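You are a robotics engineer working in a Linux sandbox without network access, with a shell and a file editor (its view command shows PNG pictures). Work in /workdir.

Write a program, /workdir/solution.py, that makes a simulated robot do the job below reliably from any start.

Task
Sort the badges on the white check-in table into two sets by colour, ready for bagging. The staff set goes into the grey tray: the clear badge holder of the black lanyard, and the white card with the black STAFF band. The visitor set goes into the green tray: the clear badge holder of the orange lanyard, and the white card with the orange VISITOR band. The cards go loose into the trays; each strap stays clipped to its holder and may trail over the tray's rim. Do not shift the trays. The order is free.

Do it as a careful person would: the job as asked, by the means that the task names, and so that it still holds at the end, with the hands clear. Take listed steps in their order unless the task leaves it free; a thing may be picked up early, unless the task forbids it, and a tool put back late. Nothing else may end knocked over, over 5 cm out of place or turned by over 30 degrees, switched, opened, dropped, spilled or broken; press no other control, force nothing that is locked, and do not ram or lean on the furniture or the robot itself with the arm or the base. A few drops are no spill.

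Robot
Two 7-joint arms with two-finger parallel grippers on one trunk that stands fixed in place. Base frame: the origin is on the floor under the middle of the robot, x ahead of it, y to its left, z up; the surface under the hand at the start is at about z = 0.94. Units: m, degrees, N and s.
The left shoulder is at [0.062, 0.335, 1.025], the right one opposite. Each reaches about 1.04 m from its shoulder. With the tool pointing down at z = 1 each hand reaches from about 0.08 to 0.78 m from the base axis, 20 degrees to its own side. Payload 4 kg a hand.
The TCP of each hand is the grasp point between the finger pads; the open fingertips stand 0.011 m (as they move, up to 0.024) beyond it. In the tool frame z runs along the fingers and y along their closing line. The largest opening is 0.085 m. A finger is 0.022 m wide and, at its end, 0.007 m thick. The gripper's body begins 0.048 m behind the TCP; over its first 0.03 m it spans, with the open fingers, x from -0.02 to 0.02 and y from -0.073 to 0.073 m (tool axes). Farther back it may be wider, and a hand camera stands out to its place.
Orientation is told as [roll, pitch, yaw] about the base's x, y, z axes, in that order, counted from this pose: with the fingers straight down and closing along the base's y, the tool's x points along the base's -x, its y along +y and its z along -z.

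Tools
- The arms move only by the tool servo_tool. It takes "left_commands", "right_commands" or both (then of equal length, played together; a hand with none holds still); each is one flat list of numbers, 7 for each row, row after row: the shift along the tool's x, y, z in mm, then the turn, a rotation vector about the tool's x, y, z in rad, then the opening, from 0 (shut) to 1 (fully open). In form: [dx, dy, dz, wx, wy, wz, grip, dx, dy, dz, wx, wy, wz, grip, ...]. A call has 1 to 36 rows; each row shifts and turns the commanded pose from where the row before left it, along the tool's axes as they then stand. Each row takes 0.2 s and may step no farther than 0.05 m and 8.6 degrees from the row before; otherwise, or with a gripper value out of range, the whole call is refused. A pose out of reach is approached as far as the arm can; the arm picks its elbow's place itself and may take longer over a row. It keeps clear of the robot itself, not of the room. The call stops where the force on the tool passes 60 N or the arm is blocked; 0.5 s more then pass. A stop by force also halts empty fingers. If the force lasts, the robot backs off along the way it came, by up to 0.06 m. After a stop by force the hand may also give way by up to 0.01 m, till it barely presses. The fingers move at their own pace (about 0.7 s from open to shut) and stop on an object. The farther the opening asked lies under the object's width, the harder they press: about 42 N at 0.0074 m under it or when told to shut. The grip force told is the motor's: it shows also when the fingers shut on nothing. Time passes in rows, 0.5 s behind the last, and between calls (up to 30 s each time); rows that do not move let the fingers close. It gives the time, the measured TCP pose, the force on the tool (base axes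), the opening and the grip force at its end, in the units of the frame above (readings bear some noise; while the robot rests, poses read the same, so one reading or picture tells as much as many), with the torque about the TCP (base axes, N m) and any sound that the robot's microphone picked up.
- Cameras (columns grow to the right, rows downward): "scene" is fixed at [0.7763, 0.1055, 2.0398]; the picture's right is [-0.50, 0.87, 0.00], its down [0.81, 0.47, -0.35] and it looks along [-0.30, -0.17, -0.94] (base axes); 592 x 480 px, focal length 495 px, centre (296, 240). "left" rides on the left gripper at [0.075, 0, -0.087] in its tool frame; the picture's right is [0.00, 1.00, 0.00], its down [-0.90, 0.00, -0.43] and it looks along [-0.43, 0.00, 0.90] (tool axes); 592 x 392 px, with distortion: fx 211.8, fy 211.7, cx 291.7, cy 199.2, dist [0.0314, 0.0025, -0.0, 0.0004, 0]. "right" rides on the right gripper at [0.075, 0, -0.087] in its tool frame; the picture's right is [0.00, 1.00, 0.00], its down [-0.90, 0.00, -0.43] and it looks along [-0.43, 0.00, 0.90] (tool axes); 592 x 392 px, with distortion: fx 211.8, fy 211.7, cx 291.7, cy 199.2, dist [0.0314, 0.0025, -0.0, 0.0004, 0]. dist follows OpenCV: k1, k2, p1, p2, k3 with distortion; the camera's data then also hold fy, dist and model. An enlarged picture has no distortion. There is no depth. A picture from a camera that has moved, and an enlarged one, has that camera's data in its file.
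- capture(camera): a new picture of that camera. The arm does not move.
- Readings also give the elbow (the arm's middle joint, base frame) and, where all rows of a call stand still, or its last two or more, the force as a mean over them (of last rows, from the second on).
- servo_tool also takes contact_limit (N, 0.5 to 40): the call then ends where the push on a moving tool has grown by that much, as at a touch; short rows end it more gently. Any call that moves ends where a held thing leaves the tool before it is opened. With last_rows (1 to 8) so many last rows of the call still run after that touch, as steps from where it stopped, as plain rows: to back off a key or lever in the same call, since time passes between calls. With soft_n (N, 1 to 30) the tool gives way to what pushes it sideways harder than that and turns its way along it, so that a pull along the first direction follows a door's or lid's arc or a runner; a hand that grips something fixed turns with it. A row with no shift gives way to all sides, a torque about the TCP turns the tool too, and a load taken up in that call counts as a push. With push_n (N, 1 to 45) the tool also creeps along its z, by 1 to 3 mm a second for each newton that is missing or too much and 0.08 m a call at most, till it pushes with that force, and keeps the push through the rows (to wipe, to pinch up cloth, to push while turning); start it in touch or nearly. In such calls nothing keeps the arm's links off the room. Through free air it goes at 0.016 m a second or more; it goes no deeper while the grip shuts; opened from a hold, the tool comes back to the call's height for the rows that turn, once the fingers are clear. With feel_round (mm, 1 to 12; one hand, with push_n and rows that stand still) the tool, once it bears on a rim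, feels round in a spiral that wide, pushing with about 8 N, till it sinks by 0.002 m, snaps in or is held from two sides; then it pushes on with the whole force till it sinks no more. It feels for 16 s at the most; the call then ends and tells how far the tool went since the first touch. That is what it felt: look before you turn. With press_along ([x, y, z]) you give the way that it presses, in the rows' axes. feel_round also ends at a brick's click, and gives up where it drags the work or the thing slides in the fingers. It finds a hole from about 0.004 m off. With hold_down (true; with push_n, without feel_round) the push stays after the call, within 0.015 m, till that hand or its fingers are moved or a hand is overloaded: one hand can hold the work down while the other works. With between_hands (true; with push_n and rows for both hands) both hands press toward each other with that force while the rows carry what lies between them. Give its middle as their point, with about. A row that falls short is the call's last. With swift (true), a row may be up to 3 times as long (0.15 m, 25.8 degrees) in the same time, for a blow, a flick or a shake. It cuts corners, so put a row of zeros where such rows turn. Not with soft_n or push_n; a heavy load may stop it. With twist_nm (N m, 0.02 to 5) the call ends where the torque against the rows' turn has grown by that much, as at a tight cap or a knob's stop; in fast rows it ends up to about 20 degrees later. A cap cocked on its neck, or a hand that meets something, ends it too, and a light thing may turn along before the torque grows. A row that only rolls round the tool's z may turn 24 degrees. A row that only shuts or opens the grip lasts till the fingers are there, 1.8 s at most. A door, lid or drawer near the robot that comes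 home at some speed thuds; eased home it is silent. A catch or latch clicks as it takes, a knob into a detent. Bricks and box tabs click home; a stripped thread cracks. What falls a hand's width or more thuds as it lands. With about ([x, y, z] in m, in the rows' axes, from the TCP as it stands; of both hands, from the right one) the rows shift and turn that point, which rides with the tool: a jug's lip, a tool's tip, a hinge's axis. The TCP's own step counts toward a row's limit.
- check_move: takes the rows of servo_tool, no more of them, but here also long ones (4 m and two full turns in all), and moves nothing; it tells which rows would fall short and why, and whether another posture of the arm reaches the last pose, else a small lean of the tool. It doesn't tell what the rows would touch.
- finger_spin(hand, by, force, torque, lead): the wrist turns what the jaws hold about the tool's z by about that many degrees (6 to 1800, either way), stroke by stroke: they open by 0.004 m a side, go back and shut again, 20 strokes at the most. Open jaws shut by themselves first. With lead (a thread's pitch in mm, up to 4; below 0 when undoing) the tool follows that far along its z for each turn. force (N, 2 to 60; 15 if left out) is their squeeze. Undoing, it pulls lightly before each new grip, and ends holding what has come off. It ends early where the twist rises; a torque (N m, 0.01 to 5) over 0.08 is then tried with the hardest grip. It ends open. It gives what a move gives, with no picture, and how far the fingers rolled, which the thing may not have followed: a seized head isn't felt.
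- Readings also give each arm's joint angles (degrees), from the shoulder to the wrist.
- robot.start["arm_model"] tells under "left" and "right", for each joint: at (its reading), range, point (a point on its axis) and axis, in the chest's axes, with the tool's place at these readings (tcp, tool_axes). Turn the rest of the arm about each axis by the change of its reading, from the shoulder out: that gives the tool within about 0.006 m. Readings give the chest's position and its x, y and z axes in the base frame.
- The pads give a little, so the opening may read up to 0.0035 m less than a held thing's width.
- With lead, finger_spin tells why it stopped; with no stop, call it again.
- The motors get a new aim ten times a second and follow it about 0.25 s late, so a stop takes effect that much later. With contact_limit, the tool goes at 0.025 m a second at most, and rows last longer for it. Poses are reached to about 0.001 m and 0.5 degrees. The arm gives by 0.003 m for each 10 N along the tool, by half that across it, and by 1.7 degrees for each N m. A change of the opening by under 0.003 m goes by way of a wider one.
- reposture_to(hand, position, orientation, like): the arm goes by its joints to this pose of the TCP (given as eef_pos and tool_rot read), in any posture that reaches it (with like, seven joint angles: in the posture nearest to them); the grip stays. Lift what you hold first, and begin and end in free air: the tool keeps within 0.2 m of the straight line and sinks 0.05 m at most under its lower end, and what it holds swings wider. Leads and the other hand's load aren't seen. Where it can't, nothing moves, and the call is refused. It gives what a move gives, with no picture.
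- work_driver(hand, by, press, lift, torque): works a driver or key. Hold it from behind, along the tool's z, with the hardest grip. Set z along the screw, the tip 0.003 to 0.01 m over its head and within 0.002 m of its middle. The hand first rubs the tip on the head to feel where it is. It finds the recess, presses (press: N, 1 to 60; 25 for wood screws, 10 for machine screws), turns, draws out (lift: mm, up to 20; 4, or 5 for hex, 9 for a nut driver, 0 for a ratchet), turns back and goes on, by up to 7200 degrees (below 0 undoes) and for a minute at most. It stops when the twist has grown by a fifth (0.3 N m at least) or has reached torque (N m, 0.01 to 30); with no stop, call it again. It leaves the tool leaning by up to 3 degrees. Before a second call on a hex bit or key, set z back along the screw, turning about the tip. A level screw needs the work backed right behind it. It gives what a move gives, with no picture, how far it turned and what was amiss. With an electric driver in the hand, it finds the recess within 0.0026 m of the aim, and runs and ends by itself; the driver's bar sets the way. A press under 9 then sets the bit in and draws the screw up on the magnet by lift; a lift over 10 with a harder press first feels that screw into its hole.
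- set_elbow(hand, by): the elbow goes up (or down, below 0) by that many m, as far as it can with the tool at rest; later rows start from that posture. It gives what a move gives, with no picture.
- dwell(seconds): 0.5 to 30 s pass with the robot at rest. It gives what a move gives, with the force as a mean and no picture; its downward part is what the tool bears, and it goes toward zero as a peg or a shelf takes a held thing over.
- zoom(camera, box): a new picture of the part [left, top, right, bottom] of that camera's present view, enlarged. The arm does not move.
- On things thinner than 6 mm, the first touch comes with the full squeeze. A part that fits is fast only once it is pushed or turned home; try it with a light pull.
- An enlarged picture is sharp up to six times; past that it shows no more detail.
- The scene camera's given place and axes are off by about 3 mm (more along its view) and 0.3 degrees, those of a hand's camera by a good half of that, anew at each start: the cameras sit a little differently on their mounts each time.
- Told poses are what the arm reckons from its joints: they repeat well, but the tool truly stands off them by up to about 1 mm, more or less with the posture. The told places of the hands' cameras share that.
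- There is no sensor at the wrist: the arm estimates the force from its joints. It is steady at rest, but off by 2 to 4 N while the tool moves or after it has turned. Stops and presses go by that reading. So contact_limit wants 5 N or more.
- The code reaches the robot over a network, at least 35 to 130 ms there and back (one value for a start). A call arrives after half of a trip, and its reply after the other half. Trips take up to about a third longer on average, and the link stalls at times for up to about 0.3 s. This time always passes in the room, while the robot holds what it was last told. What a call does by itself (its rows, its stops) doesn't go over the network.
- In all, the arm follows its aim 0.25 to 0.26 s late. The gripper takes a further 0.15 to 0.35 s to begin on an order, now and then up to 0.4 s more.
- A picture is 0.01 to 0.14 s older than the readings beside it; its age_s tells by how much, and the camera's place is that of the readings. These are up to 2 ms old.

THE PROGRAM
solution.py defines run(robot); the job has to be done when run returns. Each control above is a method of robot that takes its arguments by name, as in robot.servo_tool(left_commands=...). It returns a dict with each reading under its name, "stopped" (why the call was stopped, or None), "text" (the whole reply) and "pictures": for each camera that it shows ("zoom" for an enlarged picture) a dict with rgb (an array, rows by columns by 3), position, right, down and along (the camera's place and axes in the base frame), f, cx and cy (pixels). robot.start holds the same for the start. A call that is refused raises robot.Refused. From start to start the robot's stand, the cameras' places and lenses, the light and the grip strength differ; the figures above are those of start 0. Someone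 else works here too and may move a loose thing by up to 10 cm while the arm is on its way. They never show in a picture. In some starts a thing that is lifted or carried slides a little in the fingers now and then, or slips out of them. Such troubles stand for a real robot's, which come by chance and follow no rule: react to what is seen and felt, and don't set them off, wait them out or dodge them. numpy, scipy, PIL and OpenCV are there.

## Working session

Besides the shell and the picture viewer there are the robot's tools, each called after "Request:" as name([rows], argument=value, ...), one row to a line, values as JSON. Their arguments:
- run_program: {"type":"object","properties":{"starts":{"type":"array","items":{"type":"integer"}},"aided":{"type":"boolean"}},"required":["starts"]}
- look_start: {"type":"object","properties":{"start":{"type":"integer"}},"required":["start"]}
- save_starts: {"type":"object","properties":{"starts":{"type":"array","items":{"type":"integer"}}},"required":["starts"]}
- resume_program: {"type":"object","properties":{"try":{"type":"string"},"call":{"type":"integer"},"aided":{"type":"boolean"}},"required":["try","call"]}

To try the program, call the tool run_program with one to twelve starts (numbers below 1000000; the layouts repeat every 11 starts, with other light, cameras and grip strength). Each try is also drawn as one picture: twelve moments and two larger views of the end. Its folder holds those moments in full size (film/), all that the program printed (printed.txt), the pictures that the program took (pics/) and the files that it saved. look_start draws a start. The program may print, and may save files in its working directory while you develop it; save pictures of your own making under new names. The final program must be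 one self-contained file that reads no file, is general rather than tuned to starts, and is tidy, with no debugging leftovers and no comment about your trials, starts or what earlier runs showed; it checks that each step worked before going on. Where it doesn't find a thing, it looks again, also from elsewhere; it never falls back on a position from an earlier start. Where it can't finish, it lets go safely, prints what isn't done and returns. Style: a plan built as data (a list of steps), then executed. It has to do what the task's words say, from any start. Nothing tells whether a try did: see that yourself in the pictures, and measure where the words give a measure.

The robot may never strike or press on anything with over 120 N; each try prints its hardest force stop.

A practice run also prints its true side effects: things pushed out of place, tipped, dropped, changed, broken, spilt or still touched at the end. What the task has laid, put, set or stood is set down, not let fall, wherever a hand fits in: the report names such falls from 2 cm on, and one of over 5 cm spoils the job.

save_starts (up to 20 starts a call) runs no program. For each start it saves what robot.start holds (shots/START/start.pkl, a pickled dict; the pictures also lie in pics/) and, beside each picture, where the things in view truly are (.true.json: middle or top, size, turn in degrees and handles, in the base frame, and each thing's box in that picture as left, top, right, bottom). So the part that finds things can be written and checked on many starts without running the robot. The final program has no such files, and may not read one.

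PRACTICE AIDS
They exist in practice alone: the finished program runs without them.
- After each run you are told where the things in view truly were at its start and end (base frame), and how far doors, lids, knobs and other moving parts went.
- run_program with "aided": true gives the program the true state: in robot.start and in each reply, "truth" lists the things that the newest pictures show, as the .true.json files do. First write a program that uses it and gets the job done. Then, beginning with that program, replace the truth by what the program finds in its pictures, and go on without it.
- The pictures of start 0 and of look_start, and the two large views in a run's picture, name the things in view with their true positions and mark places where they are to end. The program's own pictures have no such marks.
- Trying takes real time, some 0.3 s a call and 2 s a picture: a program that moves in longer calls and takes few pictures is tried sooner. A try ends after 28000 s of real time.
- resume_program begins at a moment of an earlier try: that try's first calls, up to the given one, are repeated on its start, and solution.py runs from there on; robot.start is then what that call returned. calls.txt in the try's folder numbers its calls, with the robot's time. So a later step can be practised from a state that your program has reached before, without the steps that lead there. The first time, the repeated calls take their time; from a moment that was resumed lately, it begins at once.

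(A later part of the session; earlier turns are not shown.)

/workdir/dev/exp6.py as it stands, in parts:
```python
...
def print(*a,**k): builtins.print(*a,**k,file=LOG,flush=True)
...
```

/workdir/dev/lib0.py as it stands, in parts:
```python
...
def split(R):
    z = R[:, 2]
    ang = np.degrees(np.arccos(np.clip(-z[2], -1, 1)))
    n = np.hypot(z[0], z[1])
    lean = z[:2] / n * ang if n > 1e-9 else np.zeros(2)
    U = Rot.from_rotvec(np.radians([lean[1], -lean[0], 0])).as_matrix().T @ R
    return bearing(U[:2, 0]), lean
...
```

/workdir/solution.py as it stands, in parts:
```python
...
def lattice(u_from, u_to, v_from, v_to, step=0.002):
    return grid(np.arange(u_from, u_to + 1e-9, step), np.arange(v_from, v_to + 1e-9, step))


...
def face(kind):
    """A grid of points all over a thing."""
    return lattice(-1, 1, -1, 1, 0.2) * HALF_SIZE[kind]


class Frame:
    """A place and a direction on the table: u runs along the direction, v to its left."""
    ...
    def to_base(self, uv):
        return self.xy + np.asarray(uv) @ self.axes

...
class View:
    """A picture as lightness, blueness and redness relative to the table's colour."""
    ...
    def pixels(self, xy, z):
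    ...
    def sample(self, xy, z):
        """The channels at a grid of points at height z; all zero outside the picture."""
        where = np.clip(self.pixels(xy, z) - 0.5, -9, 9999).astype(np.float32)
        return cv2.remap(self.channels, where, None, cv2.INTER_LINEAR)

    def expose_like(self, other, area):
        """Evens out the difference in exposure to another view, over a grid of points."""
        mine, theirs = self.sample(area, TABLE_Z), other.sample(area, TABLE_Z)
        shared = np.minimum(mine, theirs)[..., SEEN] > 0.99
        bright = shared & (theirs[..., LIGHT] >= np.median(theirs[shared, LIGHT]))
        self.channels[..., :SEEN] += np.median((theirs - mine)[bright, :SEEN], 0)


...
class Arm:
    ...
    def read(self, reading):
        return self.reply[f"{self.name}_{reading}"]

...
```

```bash
cd /workdir && grep -n "pick_up" runs/028_start38/log.txt | tail -80 | cut -c1-260
```

```text
38:40 pick_up>can_follow r ok
39:41 pick_up>move r t90.9 p[0.5735, -0.2458, 1.0987] r[0.1, 38.2, 98.9] F[1.9, 0.8, -1.1] w0.0596 g0.1 q[22, 36, -14, 59, 43, 102, -114] 
40:42 pick_up>take>aim>move r t93.1 p[0.5729, -0.2422, 1.0297] r[0.0, 38.2, 98.9] F[2.2, -1.4, -1.0] w0.0853 g0.1 q[22, 38, -15, 68, 43, 94, -121] 
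41:43 pick_up>take>aim>capture right [('long b', [0.575, -0.24, 0.942], -81.0, 0), ('packed', [0.87, -0.12, 0.965], 0.0, 0), ('orange', [0.335, 0.02, 0.942], -180.0, 0), ('return', [0.78, 0.22, 0.965], -90.0, 0), ('access', [0.461, 0.184, 0.94], -85.0, 0), ('a
43:44 pick_up>take>descend>move r t94.8 p[0.5746, -0.2417, 0.9685] r[-0.2, 37.9, 98.7] F[1.4, 0.6, 1.0] w0.0853 g0.0 q[22, 42, -14, 74, 43, 86, -126] 
44:45 pick_up>take>descend>lower r t97.6 p[0.5744, -0.2414, 0.9547] r[0.1, 38.0, 98.8] F[0.5, 0.4, -0.2] w0.0853 g0.1 q[22, 42, -14, 75, 43, 85, -127] stopped in row 11 (right hand): the force on the tool changed by as much as was asked; the commanded pose now
45:46 pick_up>take>squeeze>set_jaws r t100.6 p[0.5737, -0.2399, 0.9583] r[0.1, 37.9, 98.6] F[-2.2, 1.7, 6.4] w0.072 g12.8 q[22, 42, -14, 74, 43, 86, -127] 
46:47 pick_up>take r t102.5 p[0.5748, -0.2427, 0.9654] r[0.1, 37.9, 99.2] F[1.0, 0.7, -3.4] w0.072 g12.0 q[22, 42, -13, 74, 43, 86, -126] 
55:56 pick_up>can_follow l ok
56:57 pick_up>move l t130.4 p[0.327, 0.0153, 1.097] r[0.5, 20.4, 0.2] F[3.2, -1.2, 1.0] w0.0596 g0.1 q[17, 31, -43, 68, 4, 101, 122] 
57:58 pick_up>take>aim>move l t131.4 p[0.328, 0.0142, 1.029] r[-0.2, 20.0, 0.4] F[3.9, -1.3, 0.9] w0.0853 g0.0 q[15, 32, -43, 78, 5, 89, 124] 
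58:59 pick_up>take>aim>capture left [('long b', [0.494, -0.233, 0.942], -89.0, 0), ('packed', [0.87, -0.12, 0.965], 0.0, 0), ('orange', [0.335, 0.02, 0.942], -180.0, 0), ('return', [0.78, 0.22, 0.965], -90.0, 0), ('access', [0.461, 0.184, 0.94], -85.0, 0), ('a
60:60 pick_up>take>descend>move l t133.1 p[0.3317, 0.0197, 0.9685] r[-0.2, 20.0, -0.1] F[2.9, -1.6, 0.9] w0.0853 g0.0 q[14, 35, -42, 85, 7, 80, 125] 
61:61 pick_up>take>descend>lower l t135.6 p[0.3307, 0.0193, 0.9542] r[-0.1, 19.9, -0.1] F[0.9, 0.4, 0.9] w0.0853 g0.0 q[14, 36, -42, 87, 8, 77, 125] stopped in row 10 (left hand): the force on the tool changed by as much as was asked; the commanded pose now l
62:62 pick_up>take>squeeze>set_jaws l t138.3 p[0.3319, 0.02, 0.9586] r[0.0, 19.8, 0.3] F[2.4, 1.6, 5.7] w0.072 g12.3 q[14, 36, -42, 86, 8, 78, 125] 
63:63 pick_up>take l t140.3 p[0.3293, 0.0188, 0.9678] r[0.3, 20.2, -0.1] F[2.1, 0.6, -1.0] w0.072 g12.2 q[15, 36, -42, 85, 7, 80, 125] 
143:144 perform>pick_up>can_follow r ok
144:145 perform>pick_up>take>aim>move r t279.0 p[0.2784, 0.17, 1.0323] r[-0.1, 34.8, 180.0] F[1.0, 1.2, -2.4] w0.0664 g0.0 q[63, 34, -38, 80, 55, 83, -109] 
145:146 perform>pick_up>take>aim>capture right [('long b', [0.494, -0.233, 0.942], -89.0, 0), ('packed', [0.87, -0.12, 0.965], 0.0, 0), ('orange', [0.399, 0.075, 0.942], -179.0, 0), ('return', [0.78, 0.22, 0.965], -90.0, 0), ('access', [0.318, 0.171, 0.94], 0.
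147:147 perform>pick_up>take>descend>move r t280.7 p[0.2803, 0.1696, 0.973] r[0.0, 34.8, -179.9] F[0.1, 0.7, -0.8] w0.0664 g0.1 q[64, 38, -36, 86, 58, 76, -116] 
148:148 perform>pick_up>take>descend>lower r t281.7 p[0.281, 0.1699, 0.9655] r[0.2, 35.3, -179.8] F[0.4, -1.6, 1.2] w0.0664 g0.1 q[64, 38, -35, 86, 59, 76, -117] 
149:149 perform>pick_up>take>descend>lower r t283.3 p[0.2801, 0.1697, 0.9557] r[-0.2, 34.8, 179.9] F[-0.2, 1.7, -0.6] w0.0664 g0.1 q[64, 39, -35, 87, 59, 75, -118] 
150:150 perform>pick_up>take>squeeze>set_jaws r t285.3 p[0.2801, 0.1697, 0.9556] r[-0.2, 34.8, 179.9] F[-0.2, 1.3, -0.3] w0.054 g12.8 q[64, 39, -35, 87, 59, 75, -118] 
151:151 perform>pick_up>take r t287.9 p[0.2807, 0.17, 0.9743] r[0.0, 35.0, -179.7] F[-0.8, 0.2, -2.6] w0.054 g13.0 q[64, 38, -36, 86, 58, 77, -116] 
198:193 perform>pick_up>can_follow l ok
199:194 perform>pick_up>take>aim>move l t357.8 p[0.2806, 0.5334, 1.0333] r[-0.2, 24.8, 179.5] F[1.4, 1.8, -0.4] w0.0659 g0.1 q[-58, -9, 7, 123, -25, 58, 78] 
200:195 perform>pick_up>take>aim>capture left [('long b', [0.494, -0.233, 0.942], -89.0, 0), ('packed', [0.87, -0.12, 0.965], 0.0, 0), ('orange', [0.399, 0.075, 0.942], -179.0, 0), ('return', [0.78, 0.22, 0.965], -90.0, 0), ('access', [0.883, -0.086, 0.943], -
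202:196 perform>pick_up>take>descend>move l t359.6 p[0.2848, 0.5338, 0.9723] r[-0.2, 24.8, 179.4] F[0.9, 0.6, 0.0] w0.0659 g0.1 q[-56, -4, 8, 131, -31, 46, 86] 
203:197 perform>pick_up>take>descend>lower l t360.5 p[0.2835, 0.534, 0.965] r[0.0, 25.3, 179.6] F[-0.3, -0.5, 0.6] w0.0659 g0.2 q[-57, -3, 9, 132, -33, 45, 89] 
204:198 perform>pick_up>take>descend>lower l t362.1 p[0.2842, 0.5343, 0.9562] r[0.0, 25.3, 179.6] F[0.3, 0.0, 0.2] w0.0659 g0.2 q[-57, -2, 9, 133, -35, 43, 91] 
205:199 perform>pick_up>take>squeeze>set_jaws l t364.3 p[0.2843, 0.5343, 0.9566] r[0.3, 24.7, 179.7] F[0.8, 0.3, -0.1] w0.054 g13.0 q[-56, -1, 9, 133, -34, 43, 90] 
206:200 perform>pick_up>take l t366.8 p[0.2835, 0.5341, 0.9752] r[-0.3, 25.0, 179.5] F[0.5, 0.2, -0.4] w0.054 g12.4 q[-56, -4, 9, 131, -31, 46, 86] 
238:233 perform>pick_up>can_follow r ok
239:234 perform>pick_up>move r t417.1 p[0.3921, 0.0486, 1.1013] r[0.2, 33.8, -8.3] F[3.9, -1.5, 3.4] w0.0644 g0.1 q[24, 50, -42, 36, 1, 118, 114] 
254:259 perform>pick_up>can_follow r ok
255:260 perform>pick_up>move r t452.4 p[0.3935, 0.0486, 1.0979] r[-0.1, 33.4, -8.2] F[3.9, -1.0, 3.5] w0.0644 g0.0 q[24, 50, -42, 36, 1, 117, 114] 
270:282 perform>pick_up>can_follow r ok
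271:283 perform>pick_up>move r t487.0 p[0.3931, 0.0482, 1.0992] r[-0.4, 33.5, -8.7] F[3.2, -1.9, 3.0] w0.0644 g0.0 q[24, 50, -42, 36, 1, 118, 114] 
291:316 perform>pick_up>can_follow r ok
292:317 perform>pick_up>move r t524.2 p[0.4896, -0.2282, 1.0978] r[-0.1, 38.3, 91.4] F[0.7, 0.7, -0.4] w0.0644 g0.1 q[19, 32, -29, 69, 43, 109, -132] 
293:318 perform>pick_up>take>aim>move r t525.9 p[0.4912, -0.2265, 1.0292] r[0.2, 37.9, 91.6] F[1.7, -1.3, 1.1] w0.0853 g0.0 q[18, 35, -30, 77, 43, 100, -138] 
294:319 perform>pick_up>take>aim>capture right [('long b', [0.494, -0.233, 0.942], -89.0, 0), ('packed', [0.87, -0.12, 0.965], 0.0, 0), ('orange', [0.399, 0.075, 0.942], -179.0, 0), ('return', [0.78, 0.22, 0.965], -90.0, 0), ('access', [0.883, -0.086, 0.943], 
296:320 perform>pick_up>take>descend>move r t527.6 p[0.4934, -0.2343, 0.9691] r[0.2, 38.1, 91.0] F[1.4, -0.4, 0.7] w0.0853 g0.1 q[17, 39, -28, 83, 44, 93, -143] 
297:321 perform>pick_up>take>descend>lower r t530.1 p[0.4926, -0.2347, 0.9553] r[-0.5, 37.9, 90.6] F[0.0, 0.2, 2.3] w0.0853 g0.0 q[18, 39, -27, 85, 44, 90, -145] stopped in row 10 (right hand): the force on the tool changed by as much as was asked; the command
298:322 perform>pick_up>take>squeeze>set_jaws r t533.1 p[0.4912, -0.2333, 0.9586] r[-0.1, 37.8, 90.8] F[-2.0, 0.8, 6.1] w0.072 g11.7 q[18, 39, -27, 85, 43, 91, -144] 
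299:323 perform>pick_up>take r t535.1 p[0.4941, -0.2355, 0.9688] r[-0.6, 38.0, 90.9] F[0.3, -0.6, -1.2] w0.072 g10.7 q[18, 38, -27, 84, 44, 92, -143] 
325:347 perform>pick_up>can_follow l ok
326:348 perform>pick_up>move l t575.3 p[0.3918, 0.0679, 1.0968] r[0.0, 20.3, 1.0] F[2.6, -0.6, 0.0] w0.0644 g0.0 q[8, 34, -45, 63, 8, 105, 130] 
327:349 perform>pick_up>take>aim>move l t576.2 p[0.3922, 0.0698, 1.0293] r[0.2, 19.9, 1.0] F[2.2, 0.0, 1.1] w0.0853 g0.1 q[6, 36, -45, 74, 9, 93, 130] 
328:350 perform>pick_up>take>aim>capture left [('long b', [0.886, -0.158, 0.945], -3.0, 0), ('packed', [0.87, -0.12, 0.965], 0.0, 0), ('orange', [0.399, 0.075, 0.942], -179.0, 0), ('return', [0.78, 0.22, 0.965], -90.0, 0), ('access', [0.883, -0.086, 0.943], -1
330:351 perform>pick_up>take>descend>move l t578.0 p[0.3956, 0.0738, 0.9683] r[-0.2, 20.2, 1.3] F[1.9, -1.7, 1.4] w0.0853 g0.0 q[5, 39, -44, 80, 11, 84, 131] 
331:352 perform>pick_up>take>descend>lower l t580.6 p[0.3947, 0.0739, 0.954] r[0.0, 19.7, 1.4] F[0.6, 0.4, -0.5] w0.0853 g0.1 q[5, 39, -43, 82, 12, 82, 131] stopped in row 11 (left hand): the force on the tool changed by as much as was asked; the commanded pos
332:353 perform>pick_up>take>squeeze>set_jaws l t583.4 p[0.3957, 0.073, 0.9584] r[0.0, 19.4, 1.4] F[0.6, 0.4, 7.5] w0.072 g11.2 q[5, 39, -44, 82, 12, 82, 130] 
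333:354 perform>pick_up>take l t585.4 p[0.3942, 0.0745, 0.9669] r[0.3, 20.5, 1.1] F[0.2, 0.2, -1.2] w0.072 g11.2 q[5, 39, -44, 80, 11, 85, 131] 
```

```bash
cd /workdir && sed -n 225,292p runs/028_start38/log.txt | grep -v "find_tray\|find_edge" | cut -c1-420; ls runs/028_start38/pics | sed -n 1,200p | tr '\n' ' ' | cut -c1-1500; cat dev/pic.py
```

```text
213 perform>locate>park>park l t388.5 p[0.2795, 0.6101, 1.1502] r[-0.1, 0.1, -129.8] F[-0.5, -0.2, 0.1] w0.0644 g0.0 q[-52, 6, 0, 81, 0, 93, 2] 
214 perform>locate>survey>capture scene [('long b', [0.494, -0.233, 0.942], -89.0, 0), ('packed', [0.87, -0.12, 0.965], 0.0, 0), ('orange', [0.399, 0.075, 0.942], -179.0, 0), ('return', [0.78, 0.22, 0.965], -90.0, 0), ('access', [0.883, -0.086, 0.943], -1.0, 0), ('access', [0.848, 0.221, 0.944], 180.0, 0)]
      things_in ['scene'] -> cardF(0.8794,-0.0910,-0.7) s1.00 k1.00 o-0.20 | cardF(0.8446,0.2157,179.7) s1.00 k0.99 o0.39 | holderF(0.3973,0.0691,-178.5) s0.84 k1.00 o0.49
223 perform>locate>survey>look_around>move l t400.8 p[0.2301, 0.2009, 1.231] r[0.4, 10.0, -179.8] F[-1.2, -0.8, -0.2] w0.0644 g0.0 q[-34, -27, -33, 86, -16, 106, -4] 
224 perform>locate>survey>look_around>capture left [('long b', [0.494, -0.233, 0.942], -89.0, 0), ('packed', [0.87, -0.12, 0.965], 0.0, 0), ('orange', [0.399, 0.075, 0.942], -179.0, 0), ('return', [0.78, 0.22, 0.965], -90.0, 0), ('access', [0.883, -0.086, 0.943], -1.0, 0), ('access', [0.848, 0.221, 0.944], 180.0, 0)]
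      things_in ['left'] -> holderF(0.3974,0.0765,-178.8) s0.97 k1.00 o-0.08
231 perform>locate>survey>look_around>park l t406.9 p[0.2291, 0.2007, 1.1302] r[-0.1, 10.0, -180.0] F[-1.6, -1.1, -0.3] w0.0644 g0.0 q[-32, -32, -35, 106, -18, 90, -2] 
232 perform>locate>survey>look_around>park l t409.3 p[0.2795, 0.6102, 1.1501] r[0.0, -0.1, -130.1] F[-0.8, -2.0, 0.2] w0.0644 g0.1 q[-52, 6, 0, 81, 0, 93, 2] 
233 perform>pick_up>can_follow r ok
234 perform>pick_up>move r t417.1 p[0.3921, 0.0486, 1.1013] r[0.2, 33.8, -8.3] F[3.9, -1.5, 3.4] w0.0644 g0.1 q[24, 50, -42, 36, 1, 118, 114] 
235 withdraw>park>park r t418.2 p[0.3583, 0.0241, 1.1301] r[0.1, 33.6, -8.7] F[4.8, -0.7, 2.6] w0.0644 g0.0 q[19, 43, -44, 45, -2, 115, 112] 
236 withdraw>park>park r t424.5 p[0.2802, -0.6101, 1.15] r[-0.1, -0.3, 130.1] F[2.6, -1.1, 0.2] w0.0644 g0.1 q[-47, 6, 6, 81, -1, 93, 3] 
237 perform>locate>survey>capture scene [('long b', [0.494, -0.233, 0.942], -89.0, 0), ('packed', [0.87, -0.12, 0.965], 0.0, 0), ('orange', [0.399, 0.075, 0.942], -179.0, 0), ('return', [0.78, 0.22, 0.965], -90.0, 0), ('access', [0.883, -0.086, 0.943], -1.0, 0), ('access', [0.848, 0.221, 0.944], 180.0, 0)]
      things_in ['scene'] -> cardF(0.8794,-0.0910,-0.7) s1.00 k1.00 o-0.21 | cardF(0.8447,0.2154,-179.6) s0.90 k1.00 o0.39 | holderF(0.3974,0.0690,-178.8) s0.81 k0.99 o0.49
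246 perform>locate>survey>look_around>move l t436.2 p[0.2308, 0.199, 1.2294] r[-0.4, 10.2, -179.9] F[-0.9, -0.9, -0.2] w0.0644 g0.0 q[-33, -27, -34, 86, -15, 106, -5] 
247 perform>locate>survey>look_around>capture left [('long b', [0.494, -0.233, 0.942], -89.0, 0), ('packed', [0.87, -0.12, 0.965], 0.0, 0), ('orange', [0.399, 0.075, 0.942], -179.0, 0), ('return', [0.78, 0.22, 0.965], -90.0, 0), ('access', [0.883, -0.086, 0.943], -1.0, 0), ('access', [0.848, 0.221, 0.944], 180.0, 0)]
      things_in ['left'] -> holderF(0.3974,0.0767,-178.8) s0.97 k1.00 o-0.06
257 perform>locate>survey>look_around>park l t441.9 p[0.2309, 0.1986, 1.1291] r[0.3, 10.0, -179.8] F[-0.4, -0.6, 0.8] w0.0644 g0.0 q[-32, -32, -35, 106, -18, 90, -2] 
258 perform>locate>survey>look_around>park l t444.5 p[0.2806, 0.6102, 1.1503] r[0.2, -0.1, -130.0] F[-0.4, -0.9, 1.4] w0.0644 g0.1 q[-52, 6, 0, 81, 0, 93, 2] 
259 perform>pick_up>can_follow r ok
260 perform>pick_up>move r t452.4 p[0.3935, 0.0486, 1.0979] r[-0.1, 33.4, -8.2] F[3.9, -1.0, 3.5] w0.0644 g0.0 q[24, 50, -42, 36, 1, 117, 114] 
261 withdraw>park>park r t453.8 p[0.3598, 0.024, 1.1301] r[0.0, 33.3, -8.3] F[3.8, -0.5, 1.7] w0.0644 g0.0 q[20, 43, -44, 45, -2, 115, 113] 
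262 withdraw>park>park r t460.1 p[0.2797, -0.6102, 1.1499] r[-0.2, 0.0, 130.0] F[1.4, 1.1, 0.6] w0.0644 g0.0 q[-48, 6, 4, 82, -1, 93, 3] 
263 perform>locate>survey>capture scene [('long b', [0.494, -0.233, 0.942], -89.0, 0), ('packed', [0.87, -0.12, 0.965], 0.0, 0), ('orange', [0.399, 0.075, 0.942], -179.0, 0), ('return', [0.78, 0.22, 0.965], -90.0, 0), ('access', [0.883, -0.086, 0.943], -1.0, 0), ('access', [0.848, 0.221, 0.944], 180.0, 0)]
      things_in ['scene'] -> cardF(0.8792,-0.0911,-0.7) s1.00 k1.00 o-0.20 | cardF(0.8446,0.2157,179.8) s0.90 k0.99 o0.39 | holderF(0.3972,0.0691,-178.5) s0.85 k1.00 o0.50
272 perform>locate>survey>look_around>move l t472.0 p[0.2292, 0.199, 1.2285] r[-0.4, 9.8, 180.0] F[-0.7, 0.1, 0.1] w0.0644 g0.0 q[-33, -27, -34, 86, -15, 106, -5] 
273 perform>locate>survey>look_around>capture left [('long b', [0.494, -0.233, 0.942], -89.0, 0), ('packed', [0.87, -0.12, 0.965], 0.0, 0), ('orange', [0.399, 0.075, 0.942], -179.0, 0), ('return', [0.78, 0.22, 0.965], -90.0, 0), ('access', [0.883, -0.086, 0.943], -1.0, 0), ('access', [0.848, 0.221, 0.944], 180.0, 0)]
      things_in ['left'] -> holderF(0.3974,0.0766,-178.7) s0.97 k1.00 o-0.04
280 perform>locate>survey>look_around>park l t476.9 p[0.2296, 0.1993, 1.1295] r[0.4, 9.9, -179.8] F[-1.5, -1.1, -0.2] w0.0644 g0.1 q[-32, -32, -35, 106, -18, 90, -2] 
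281 perform>locate>survey>look_around>park l t479.3 p[0.2801, 0.6106, 1.15] r[0.1, 0.1, -129.8] F[0.3, -1.6, 0.5] w0.0644 g0.0 q[-52, 6, 1, 81, 0, 93, 2] 
282 perform>pick_up>can_follow r ok
283 perform>pick_up>move r t487.0 p[0.3931, 0.0482, 1.0992] r[-0.4, 33.5, -8.7] F[3.2, -1.9, 3.0] w0.0644 g0.0 q[24, 50, -42, 36, 1, 118, 114] 
284 withdraw>park>park r t488.4 p[0.361, 0.0239, 1.1303] r[0.4, 33.7, -8.4] F[3.7, -1.4, 2.3] w0.0644 g0.0 q[19, 44, -44, 45, -2, 115, 112] 
285 withdraw>park>park r t494.7 p[0.2801, -0.61, 1.1502] r[-0.1, -0.2, 129.7] F[0.7, 0.4, 0.8] w0.0644 g0.0 q[-46, 6, 7, 81, -1, 93, 3] 
286 perform>locate>survey>capture scene [('long b', [0.494, -0.233, 0.942], -89.0, 0), ('packed', [0.87, -0.12, 0.965], 0.0, 0), ('orange', [0.399, 0.075, 0.942], -179.0, 0), ('return', [0.78, 0.22, 0.965], -90.0, 0), ('access', [0.883, -0.086, 0.943], -1.0, 0), ('access', [0.848, 0.221, 0.944], 180.0, 0)]
      things_in ['scene'] -> cardF(0.8793,-0.0910,-0.8) s1.00 k1.00 o-0.20 | cardF(0.8447,0.2154,-179.7) s0.90 k1.00 o0.40 | holderF(0.3973,0.0691,-178.7) s0.83 k1.00 o0.49
295 perform>locate>survey>look_around>move l t505.3 p[0.2284, 0.1994, 1.2301] r[-0.3, 10.1, 180.0] F[1.0, -1.5, 0.0] w0.0644 g0.1 q[-33, -27, -34, 86, -15, 106, -4] 
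296 perform>locate>survey>look_around>capture left [('long b', [0.494, -0.233, 0.942], -89.0, 0), ('packed', [0.87, -0.12, 0.965], 0.0, 0), ('orange', [0.399, 0.075, 0.942], -179.0, 0), ('return', [0.78, 0.22, 0.965], -90.0, 0), ('access', [0.883, -0.086, 0.943], -1.0, 0), ('access', [0.848, 0.221, 0.944], 180.0, 0)]
      things_in ['left'] -> holderF(0.3976,0.0767,-178.8) s0.97 k1.00 o0.03
303 perform>locate>survey>look_around>move l t510.1 p[0.3503, 0.2002, 1.2301] r[0.6, 24.5, 179.8] F[1.2, -0.2, 0.0] w0.0644 g0.0 q[-38, -23, -40, 88, -14, 84, -4] 
304 perform>locate>survey>look_around>capture left [('long b', [0.494, -0.233, 0.942], -89.0, 0), ('packed', [0.87, -0.12, 0.965], 0.0, 0), ('orange', [0.399, 0.075, 0.942], -179.0, 0), ('return', [0.78, 0.22, 0.965], -90.0, 0), ('access', [0.883, -0.086, 0.943], -1.0, 0), ('access', [0.848, 0.221, 0.944], 180.0, 0)]
      things_in ['left'] -> holderF(0.3983,0.0768,-178.6) s0.96 k0.99 o0.16 | holderF(0.4916,-0.2291,-88.7) s0.90 k0.99 o-0.66
314 perform>locate>survey>look_around>park l t517.4 p[0.3509, 0.1997, 1.1293] r[0.0, 24.8, 180.0] F[0.3, -1.2, 1.1] w0.0644 g0.1 q[-38, -26, -43, 108, -16, 67, -3] 
315 perform>locate>survey>look_around>park l t520.0 p[0.2795, 0.6104, 1.1506] r[0.0, 0.1, -129.9] F[-0.2, -1.4, 0.1] w0.0644 g0.1 q[-57, 6, -6, 81, 1, 93, 1] 
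316 perform>pick_up>can_follow r ok
317 perform>pick_up>move r t524.2 p[0.4896, -0.2282, 1.0978] r[-0.1, 38.3, 91.4] F[0.7, 0.7, -0.4] w0.0644 g0.1 q[19, 32, -29, 69, 43, 109, -132] 
000_left.json 000_left.png 000_right.json 000_right.png 000_scene.json 000_scene.png 013_scene.json 013_scene.png 014_zoom.json 014_zoom.png 015_zoom.json 015_zoom.png 016_zoom.json 016_zoom.png 017_zoom.json 017_zoom.png 018_zoom.json 018_zoom.png 019_zoom.json 019_zoom.png 021_zoom.json 021_zoom.png 022_zoom.json 022_zoom.png 026_left.json 026_left.png 041_right.json 041_right.png 057_right.json 057_right.png 078_left.json 078_left.png 103_scene.json 103_scene.png 104_zoom.json 104_zoom.png 105_zoom.json 105_zoom.png 106_zoom.json 106_zoom.png 107_zoom.json 107_zoom.png 108_zoom.json 108_zoom.png 109_zoom.json 109_zoom.png 110_zoom.json 110_zoom.png 111_zoom.json 111_zoom.png 116_right.json 116_right.png 118_right.json 118_right.png 128_right.json 128_right.png 137_scene.json 137_scene.png 138_zoom.json 138_zoom.png 139_zoom.json 139_zoom.png 140_zoom.json 140_zoom.png 141_zoom.json 141_zoom.png 142_zoom.json 142_zoom.png 143_zoom.json 143_zoom.png 144_zoom.json 144_zoom.png 145_zoom.json 145_zoom.png 150_right.json 150_right.png 152_right.json 152_right.png 160_right.json 160_right.png 167_right.json 167_right.png 176_right.json 176_right.png 183_scene.json 183_scene.png 185_scene.json 185_scene.png 186_right.json 186_right.png 193_right.json 193_right.png 197_scene.json 197_scene.png 198_zoom.json 198_zoom.png 199_zoom.json 199_zoom.png 200_zoom.json 200_zoom.png 201_zoom.json 201_zoom.png 202_zoom.json 202_zoom.png 203_zoom.json 203_zoom.png 204_zoom.json 204_zoom.png 20
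import sys,re,glob
def pic(run,call):
    d='/workdir/runs/'+run
    names=[l.split() for l in open(d+'/calls.txt') if l[0].isdigit()]
    seq=[int(n[0]) for n in names if n[-1] in('capture','zoom')]
    files=[f for f in sorted(glob.glob(d+'/pics/*.png'),key=lambda f:int(f.split('/')[-1].split('_')[0])) if '/000_' not in f]
    return files[seq.index(int(call))-len(seq)]
if __name__=='__main__': print(*[pic(sys.argv[1],c) for c in sys.argv[2:]])
```

```bash
cd /workdir && cat dev/sheet.py; python3 dev/pic.py 028_start38 214 224 225 226 227 228 229 230; python3 dev/sheet.py 3 0.9 $(python3 dev/pic.py 028_start38 214 224 225 226 227 228 229 230)
```

```text
import sys,cv2,numpy as np,os
def sheet(files,out,cols=3,scale=1.0):
    ims=[]
    for f in files:
        im=cv2.imread(f); im=cv2.resize(im,None,fx=scale,fy=scale,interpolation=cv2.INTER_AREA)
        cv2.putText(im,os.path.basename(f)[:-4],(5,16),0,0.5,(0,255,255),1); ims.append(im)
    H=max(i.shape[0] for i in ims);W=max(i.shape[1] for i in ims)
    rows=(len(ims)+cols-1)//cols
    S=np.zeros((rows*H,cols*W,3),np.uint8)
    for k,i in enumerate(ims): S[k//cols*H:k//cols*H+i.shape[0],k%cols*W:k%cols*W+i.shape[1]]=i
    cv2.imwrite(out,S)
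if __name__=='__main__':
    sheet(sys.argv[3:],'/workdir/viz/s.png',int(sys.argv[1]),float(sys.argv[2]))
/workdir/runs/028_start38/pics/249_scene.png /workdir/runs/028_start38/pics/259_left.png /workdir/runs/028_start38/pics/260_zoom.png /workdir/runs/028_start38/pics/261_zoom.png /workdir/runs/028_start38/pics/262_zoom.png /workdir/runs/028_start38/pics/263_zoom.png /workdir/runs/028_start38/pics/264_zoom.png /workdir/runs/028_start38/pics/265_zoom.png
```

View /workdir/viz/s.png

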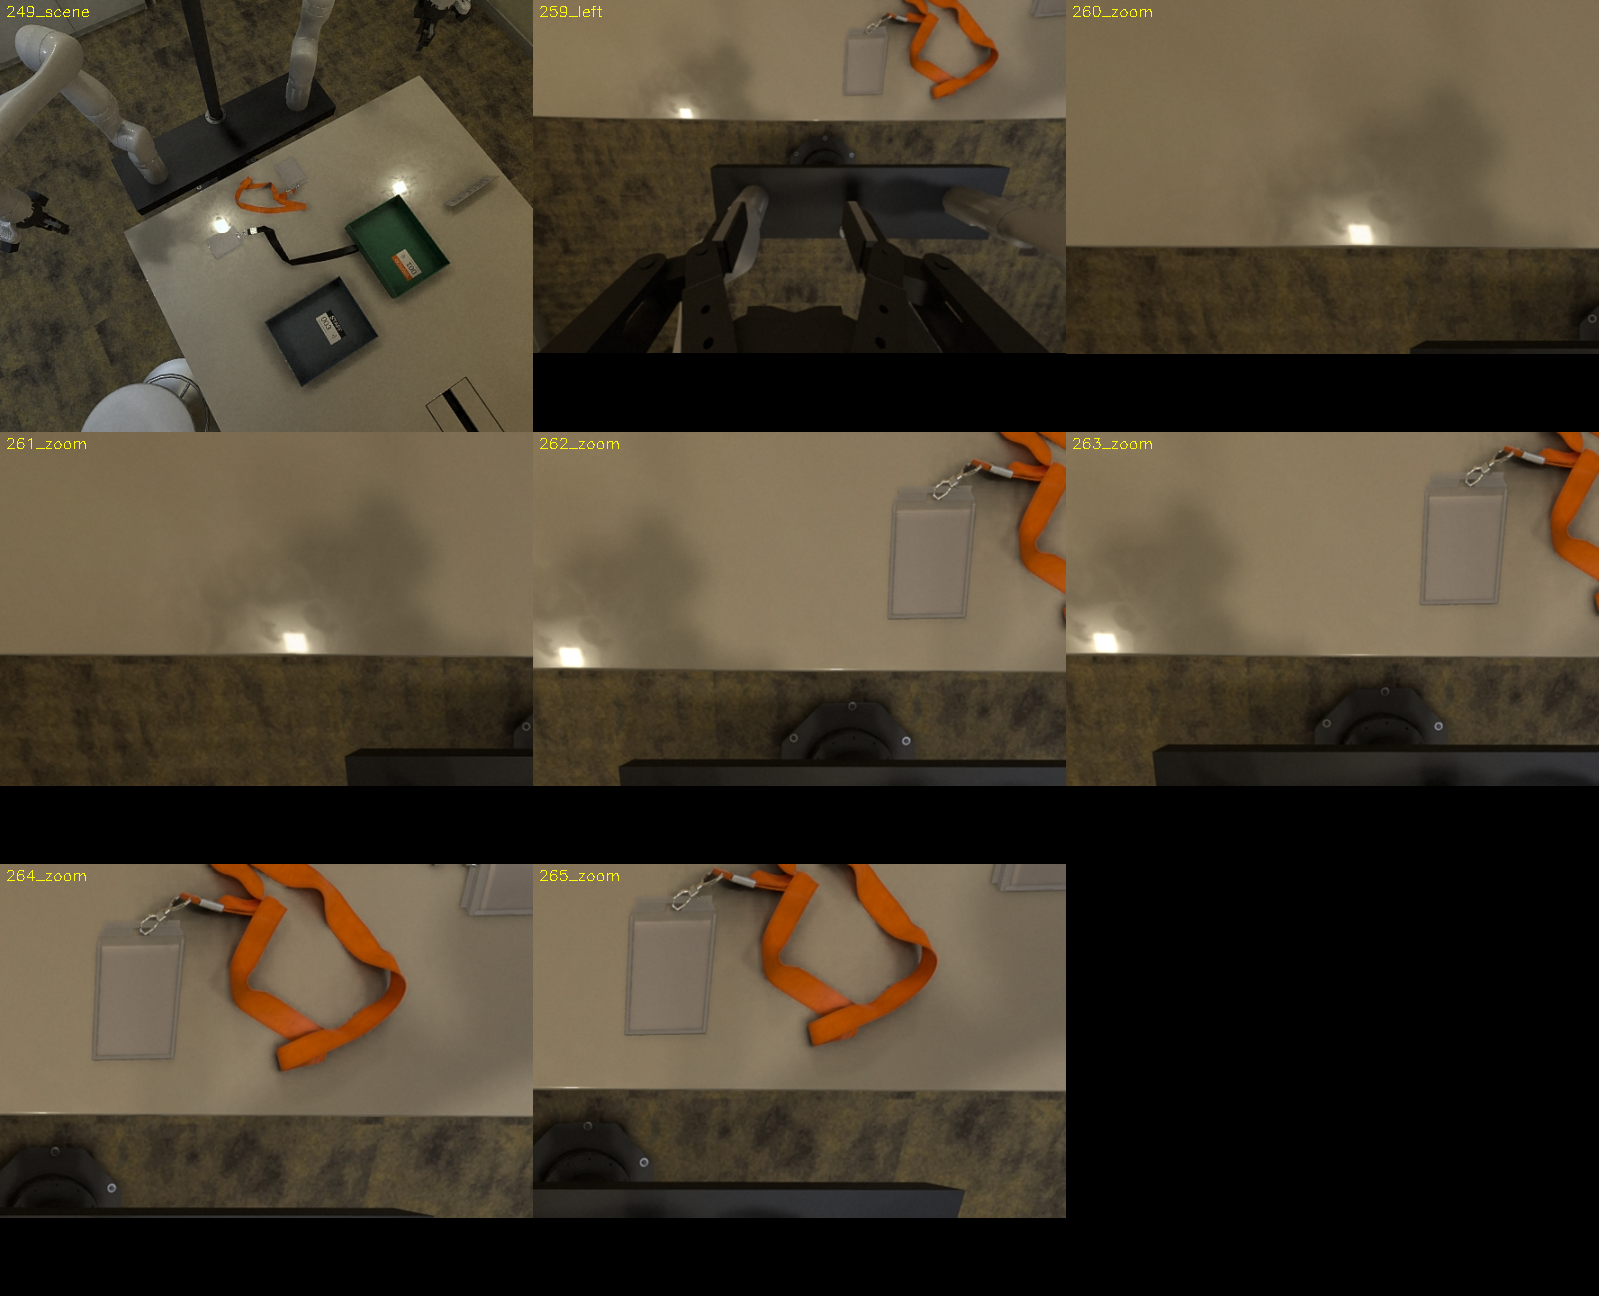

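```bash
cd /workdir && cat dev/lib0.py | head -40; cat dev/th.py | head -50; ls runs | awk -F_ '{print $1}' | uniq -c | tr '\n' ' '; ls runs/028_start38/pics | grep true | head -3; cat runs/028_start38/pics/262_zoom.json; nproc
```

```text
import numpy as np, cv2, time, pickle
from scipy.spatial.transform import Rotation as Rot
DOWN = np.diag([-1.0, 1.0, -1.0])
def wrap(a): return (a + 180.0) % 360.0 - 180.0
def unit(a): return np.array([np.cos(np.radians(a)), np.sin(np.radians(a))])
def bearing(v): return float(np.degrees(np.arctan2(v[1], v[0])))
def tool_rot(heading, lean=(0, 0)):
    """heading: direction of the camera side; lean: horizontal vector, degrees"""
    R = Rot.from_euler('z', heading + 180, degrees=True).as_matrix() @ DOWN
    return Rot.from_rotvec(np.radians([lean[1], -lean[0], 0])).as_matrix() @ R
def split(R):
    z = R[:, 2]
    ang = np.degrees(np.arccos(np.clip(-z[2], -1, 1)))
    n = np.hypot(z[0], z[1])
    lean = z[:2] / n * ang if n > 1e-9 else np.zeros(2)
    U = Rot.from_rotvec(np.radians([lean[1], -lean[0], 0])).as_matrix().T @ R
    return bearing(U[:2, 0]), lean
class Arm:
    def __init__(s, w, name):
        s.w, s.name, s.grip = w, name, 1.0
        st = w.robot.start
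        s.shoulder = np.array([0.062, 0.335 if name == 'left' else -0.335, 1.025])
    def get(s, k): return s.w.last[f'{s.name}_{k}']
    @property
    def pos(s): return np.array(s.get('eef_pos'))
    @property
    def R(s): return Rot.from_euler('xyz', s.get('tool_rot'), degrees=True).as_matrix() @ DOWN
    def az(s, p): return bearing(np.asarray(p)[:2] - s.shoulder[:2])
    def rows(s, way, step=0.04, turn=7.5):
        p0, R0 = s.pos, s.R
        h0, l0 = split(R0)
        out = []
        pp, Rp = p0, R0
        for p1, h1, l1 in way:
            p1 = np.array(p1, float); l1 = np.array(l1, float)
            a0, a1 = s.az(p0), s.az(p1)
            h0 = a0 + wrap(h0 - a0); h1 = a1 + wrap(h1 - a1)
            n = int(max(1, np.ceil(np.linalg.norm(p1 - p0) / step), np.ceil((abs(h1 - h0) + np.linalg.norm(l1 - l0)) / turn)))
            for t in np.arange(1, n + 1) / n:
                p = p0 + t * (p1 - p0); R = tool_rot(h0 + t * (h1 - h0), l0 + t * (l1 - l0))
import sys; sys.path.insert(0,'/workdir/dev')
from tv import *
import tv
from geo import patch
res={};ims=[]
for d,v,tr in views(sys.argv[1],sys.argv[2:]):
    T=[t for t in tr if 'card' in t['name'] or 'holder' in t['name']]
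    if 'tile' not in d['tag']: T=sorted(T,key=lambda t:np.linalg.norm(np.array(t['centre'])-v.eye+0.03*np.array([*v.picture['down']])*-1))[:1]
    for t in T:
        kind='card' if 'card' in t['name'] else 'holder'; c=np.array(t['centre'])
        if 'tile' in d['tag'] and (c[0]<0.6 or v.sample(Frame(c[:2],t['yaw']).to_base(corners(kind)*1.5)[None],0.94)[...,SEEN].min()<0.99): continue
        F=find_things(v,kind,lattice(-.02,.02,-.02,.02,.02)+c[:2],c[2]-THICKNESS[kind]/2,t['yaw']+np.array([-4,3.5,176,183.5]))
        f=F[0] if F else None
        e=(np.linalg.norm(f.frame.xy-c[:2])*1000,abs(wrap(f.frame.yaw-t['yaw'])),f.score,f.scale,f.orangeness) if f else None
        if f: res.setdefault((d['tag'],t['name'][:4]),[]).append(e)
        if not f or f.score<0.72 or e[1]>3:
            print(d['id'],d['tag'],t['name'],t['tilt'],e and np.round(e,2),f and np.round(tv.DBG.get(f.frame,[]),2))
            im=patch(v.picture,c,t['yaw'],0.1,0.08,0.001).copy(); cv2.putText(im,d['id'][9:],(3,12),0,0.4,(255,255,0)); ims.append(im)
for k,e in res.items(): print(k,len(e),np.round(np.min(e,0),2),np.round(np.max(e,0),2))
ims=ims[:24]
while len(ims)%6: ims.append(ims[0]*0)
if ims: cv2.imwrite('/workdir/viz/s.png',np.vstack([np.hstack(ims[i:i+6]) for i in range(0,len(ims),6)])[...,::-1])
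      1 002       1 003       1 004       1 005       1 006       1 007       3 008       8 009       3 010       8 011       1 012       1 013       1 014       3 015       1 016       2 017       8 018       1 019       1 020       1 021       4 022       8 023       4 024       1 025       3 026       5 027       3 028 {"position": [0.2889, 0.2019, 1.3305], "right": [0.0001, -1.0, 0.0064], "down": [-0.9636, 0.0017, 0.2676], "along": [-0.2676, -0.0062, -0.9635], "f": 432.7, "cx": 287.9, "cy": 397.5, "age_s": 0.028}2
```

```bash
cd /workdir && cat > dev/straps.py <<'EOF'
import sys,re,glob,json,pickle,ast,cv2,numpy as np
sys.path.insert(0,'/workdir')
import solution as S
def load(f):
    p=json.load(open(f[:-4]+'.json')); p['rgb']=cv2.imread(f)[...,::-1]; return p
out=[]
for d in sorted(glob.glob('/workdir/runs/0*')):
    try: L=open(d+'/log.txt').read().splitlines()
    except: continue
    if int(d.split('/')[-1][:3])<15: continue
    names=[l.split() for l in open(d+'/calls.txt') if l[0].isdigit()]
    seq=[(int(n[0]),n[-1]) for n in names if n[-1] in('capture','zoom')]
    files=[f for f in sorted(glob.glob(d+'/pics/*.png'),key=lambda f:int(f.split('/')[-1].split('_')[0])) if '/000_' not in f]
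    if len(files)<len(seq): print('skip',d,len(files),len(seq)); continue
    files=files[-len(seq):]; fn={n:f for (n,k),f in zip(seq,files)}; kind=dict(seq)
    truth=None; seen=set(); cap=None
    for l in L:
        m=re.match(r'(\d+) \S*capture (\w+) ?(.*)',l)
        if m: cap,cam=int(m[1]),m[2]; truth=ast.literal_eval(m[3]) if m[3] else None; continue
        if 'things_in' in l or 'find_things' in l:
            if cap not in fn or kind[cap]!='capture': continue
            for x,y,a,s,k,o in re.findall(r'holderF\(([-\d.]+),([-\d.]+),([-\d.]+)\) s([-\d.]+) k([-\d.]+) o([-\d.]+)',l):
                f=S.Frame([float(x),float(y)],float(a)); o=float(o)
                lab=None
                if truth:
                    for n,c,yw,tl in truth:
                        if n in('long b','orange') and np.linalg.norm(np.array(c[:2])-f.xy)<0.025: lab=n=='orange'
                elif abs(o)>0.3: lab=o>0
                whole=load(fn[cap]); key=(cam,*np.round(f.xy/0.02),*np.round(np.array(whole['position'])/0.03))
                if key in seen: continue
                seen.add(key)
                if cam!='scene' and 'things_in' in l: whole['rgb']=whole['rgb'][:S.ROWS_ABOVE_FINGERS]
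                W=S.View(whole); views=[]
                if 'things_in' in l:
                    n=cap+1
                    while kind.get(n)=='zoom':
                        p=load(fn[n]); v=S.View(p,W.table); px=v.pixels(f.xy,0.943); sz=np.array(p['rgb'].shape[1::-1])
                        if v.sample(f.to_base(S.face('holder')),0.943)[...,3].min()>0.99: v.expose_like(W,S.SURVEY_AREA); views.append((np.abs(px/sz-0.5).max(),v,fn[n]))
                        n+=1
                    views=sorted(views,key=lambda e:e[0])[:1]
                else: views=[(0,W,fn[cap])]
                for _,v,name in views:
                    pts=f.to_base(S.lattice(-0.17,0.07,-0.12,0.12,0.001))
                    px=(v.pixels(pts,0.943)-0.5).astype(np.float32)
                    out.append(dict(id=name[14:-4].replace('_start','_').replace('/pics',''),cam=cam,lab=lab,o=o,s=float(s),top=v.sample(pts,0.943).astype(np.float16),rgb=cv2.remap(np.ascontiguousarray(v.picture['rgb']),px,None,1),tray=f.xy[0]>0.62))
pickle.dump(out,open('/tmp/straps.pkl','wb')); print(len(out))
EOF
time python3 dev/straps.py; python3 - <<'EOF'
import pickle,numpy as np
D=pickle.load(open('/tmp/straps.pkl','rb'))
for tray in (0,1):
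  for lab in (True,False,None):
    o=sorted(d['o'] for d in D if d['lab']==lab and d['tray']==tray); print(tray,lab,len(o),np.round(o[:12],2),np.round(o[-12:],2))
EOF
```

```text
skip /workdir/runs/025_start39 400 507
217
0 True 65 [-0.08  0.01  0.04  0.08  0.14  0.16  0.21  0.21  0.25  0.28  0.31  0.34] [0.79 0.79 0.8  0.81 0.81 0.81 0.81 0.82 0.85 0.85 0.85 0.91]
0 False 53 [-0.73 -0.7  -0.69 -0.69 -0.68 -0.66 -0.66 -0.66 -0.66 -0.66 -0.66 -0.65] [-0.52 -0.52 -0.49 -0.45 -0.45 -0.38 -0.38 -0.38 -0.38 -0.38 -0.37 -0.37]
0 None 1 [-0.3] [-0.3]
1 True 45 [0.19 0.22 0.22 0.25 0.28 0.29 0.32 0.33 0.34 0.36 0.37 0.39] [0.67 0.68 0.69 0.71 0.72 0.73 0.76 0.78 0.81 0.9  0.97 0.99]
1 False 51 [-0.86 -0.86 -0.84 -0.84 -0.83 -0.81 -0.81 -0.8  -0.79 -0.78 -0.78 -0.78] [-0.55 -0.55 -0.53 -0.51 -0.5  -0.48 -0.47 -0.45 -0.43 -0.41 -0.13 -0.1 ]
1 None 2 [-0.1 -0.1] [-0.1 -0.1]
real	0m53.174s
user	0m49.428s
sys	0m2.219s
```

```bash
cd /workdir && python3 - <<'EOF'
import pickle,numpy as np,cv2
D=pickle.load(open('/tmp/straps.pkl','rb'))
A=sorted([d for d in D if d['lab']==True],key=lambda d:d['o'])[:12]+sorted([d for d in D if d['lab']!=True],key=lambda d:-d['o'])[:12]
ims=[]
for d in A:
    im=d['rgb'].copy(); cv2.putText(im,f"{d['id'][:16]} {d['o']} {d['lab']}",(2,12),0,0.38,(255,255,0)); ims.append(im)
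cv2.imwrite('viz/s.png',np.vstack([np.hstack(ims[i:i+6]) for i in range(0,24,6)])[...,::-1])
EOF
```

```text
(no output)
```

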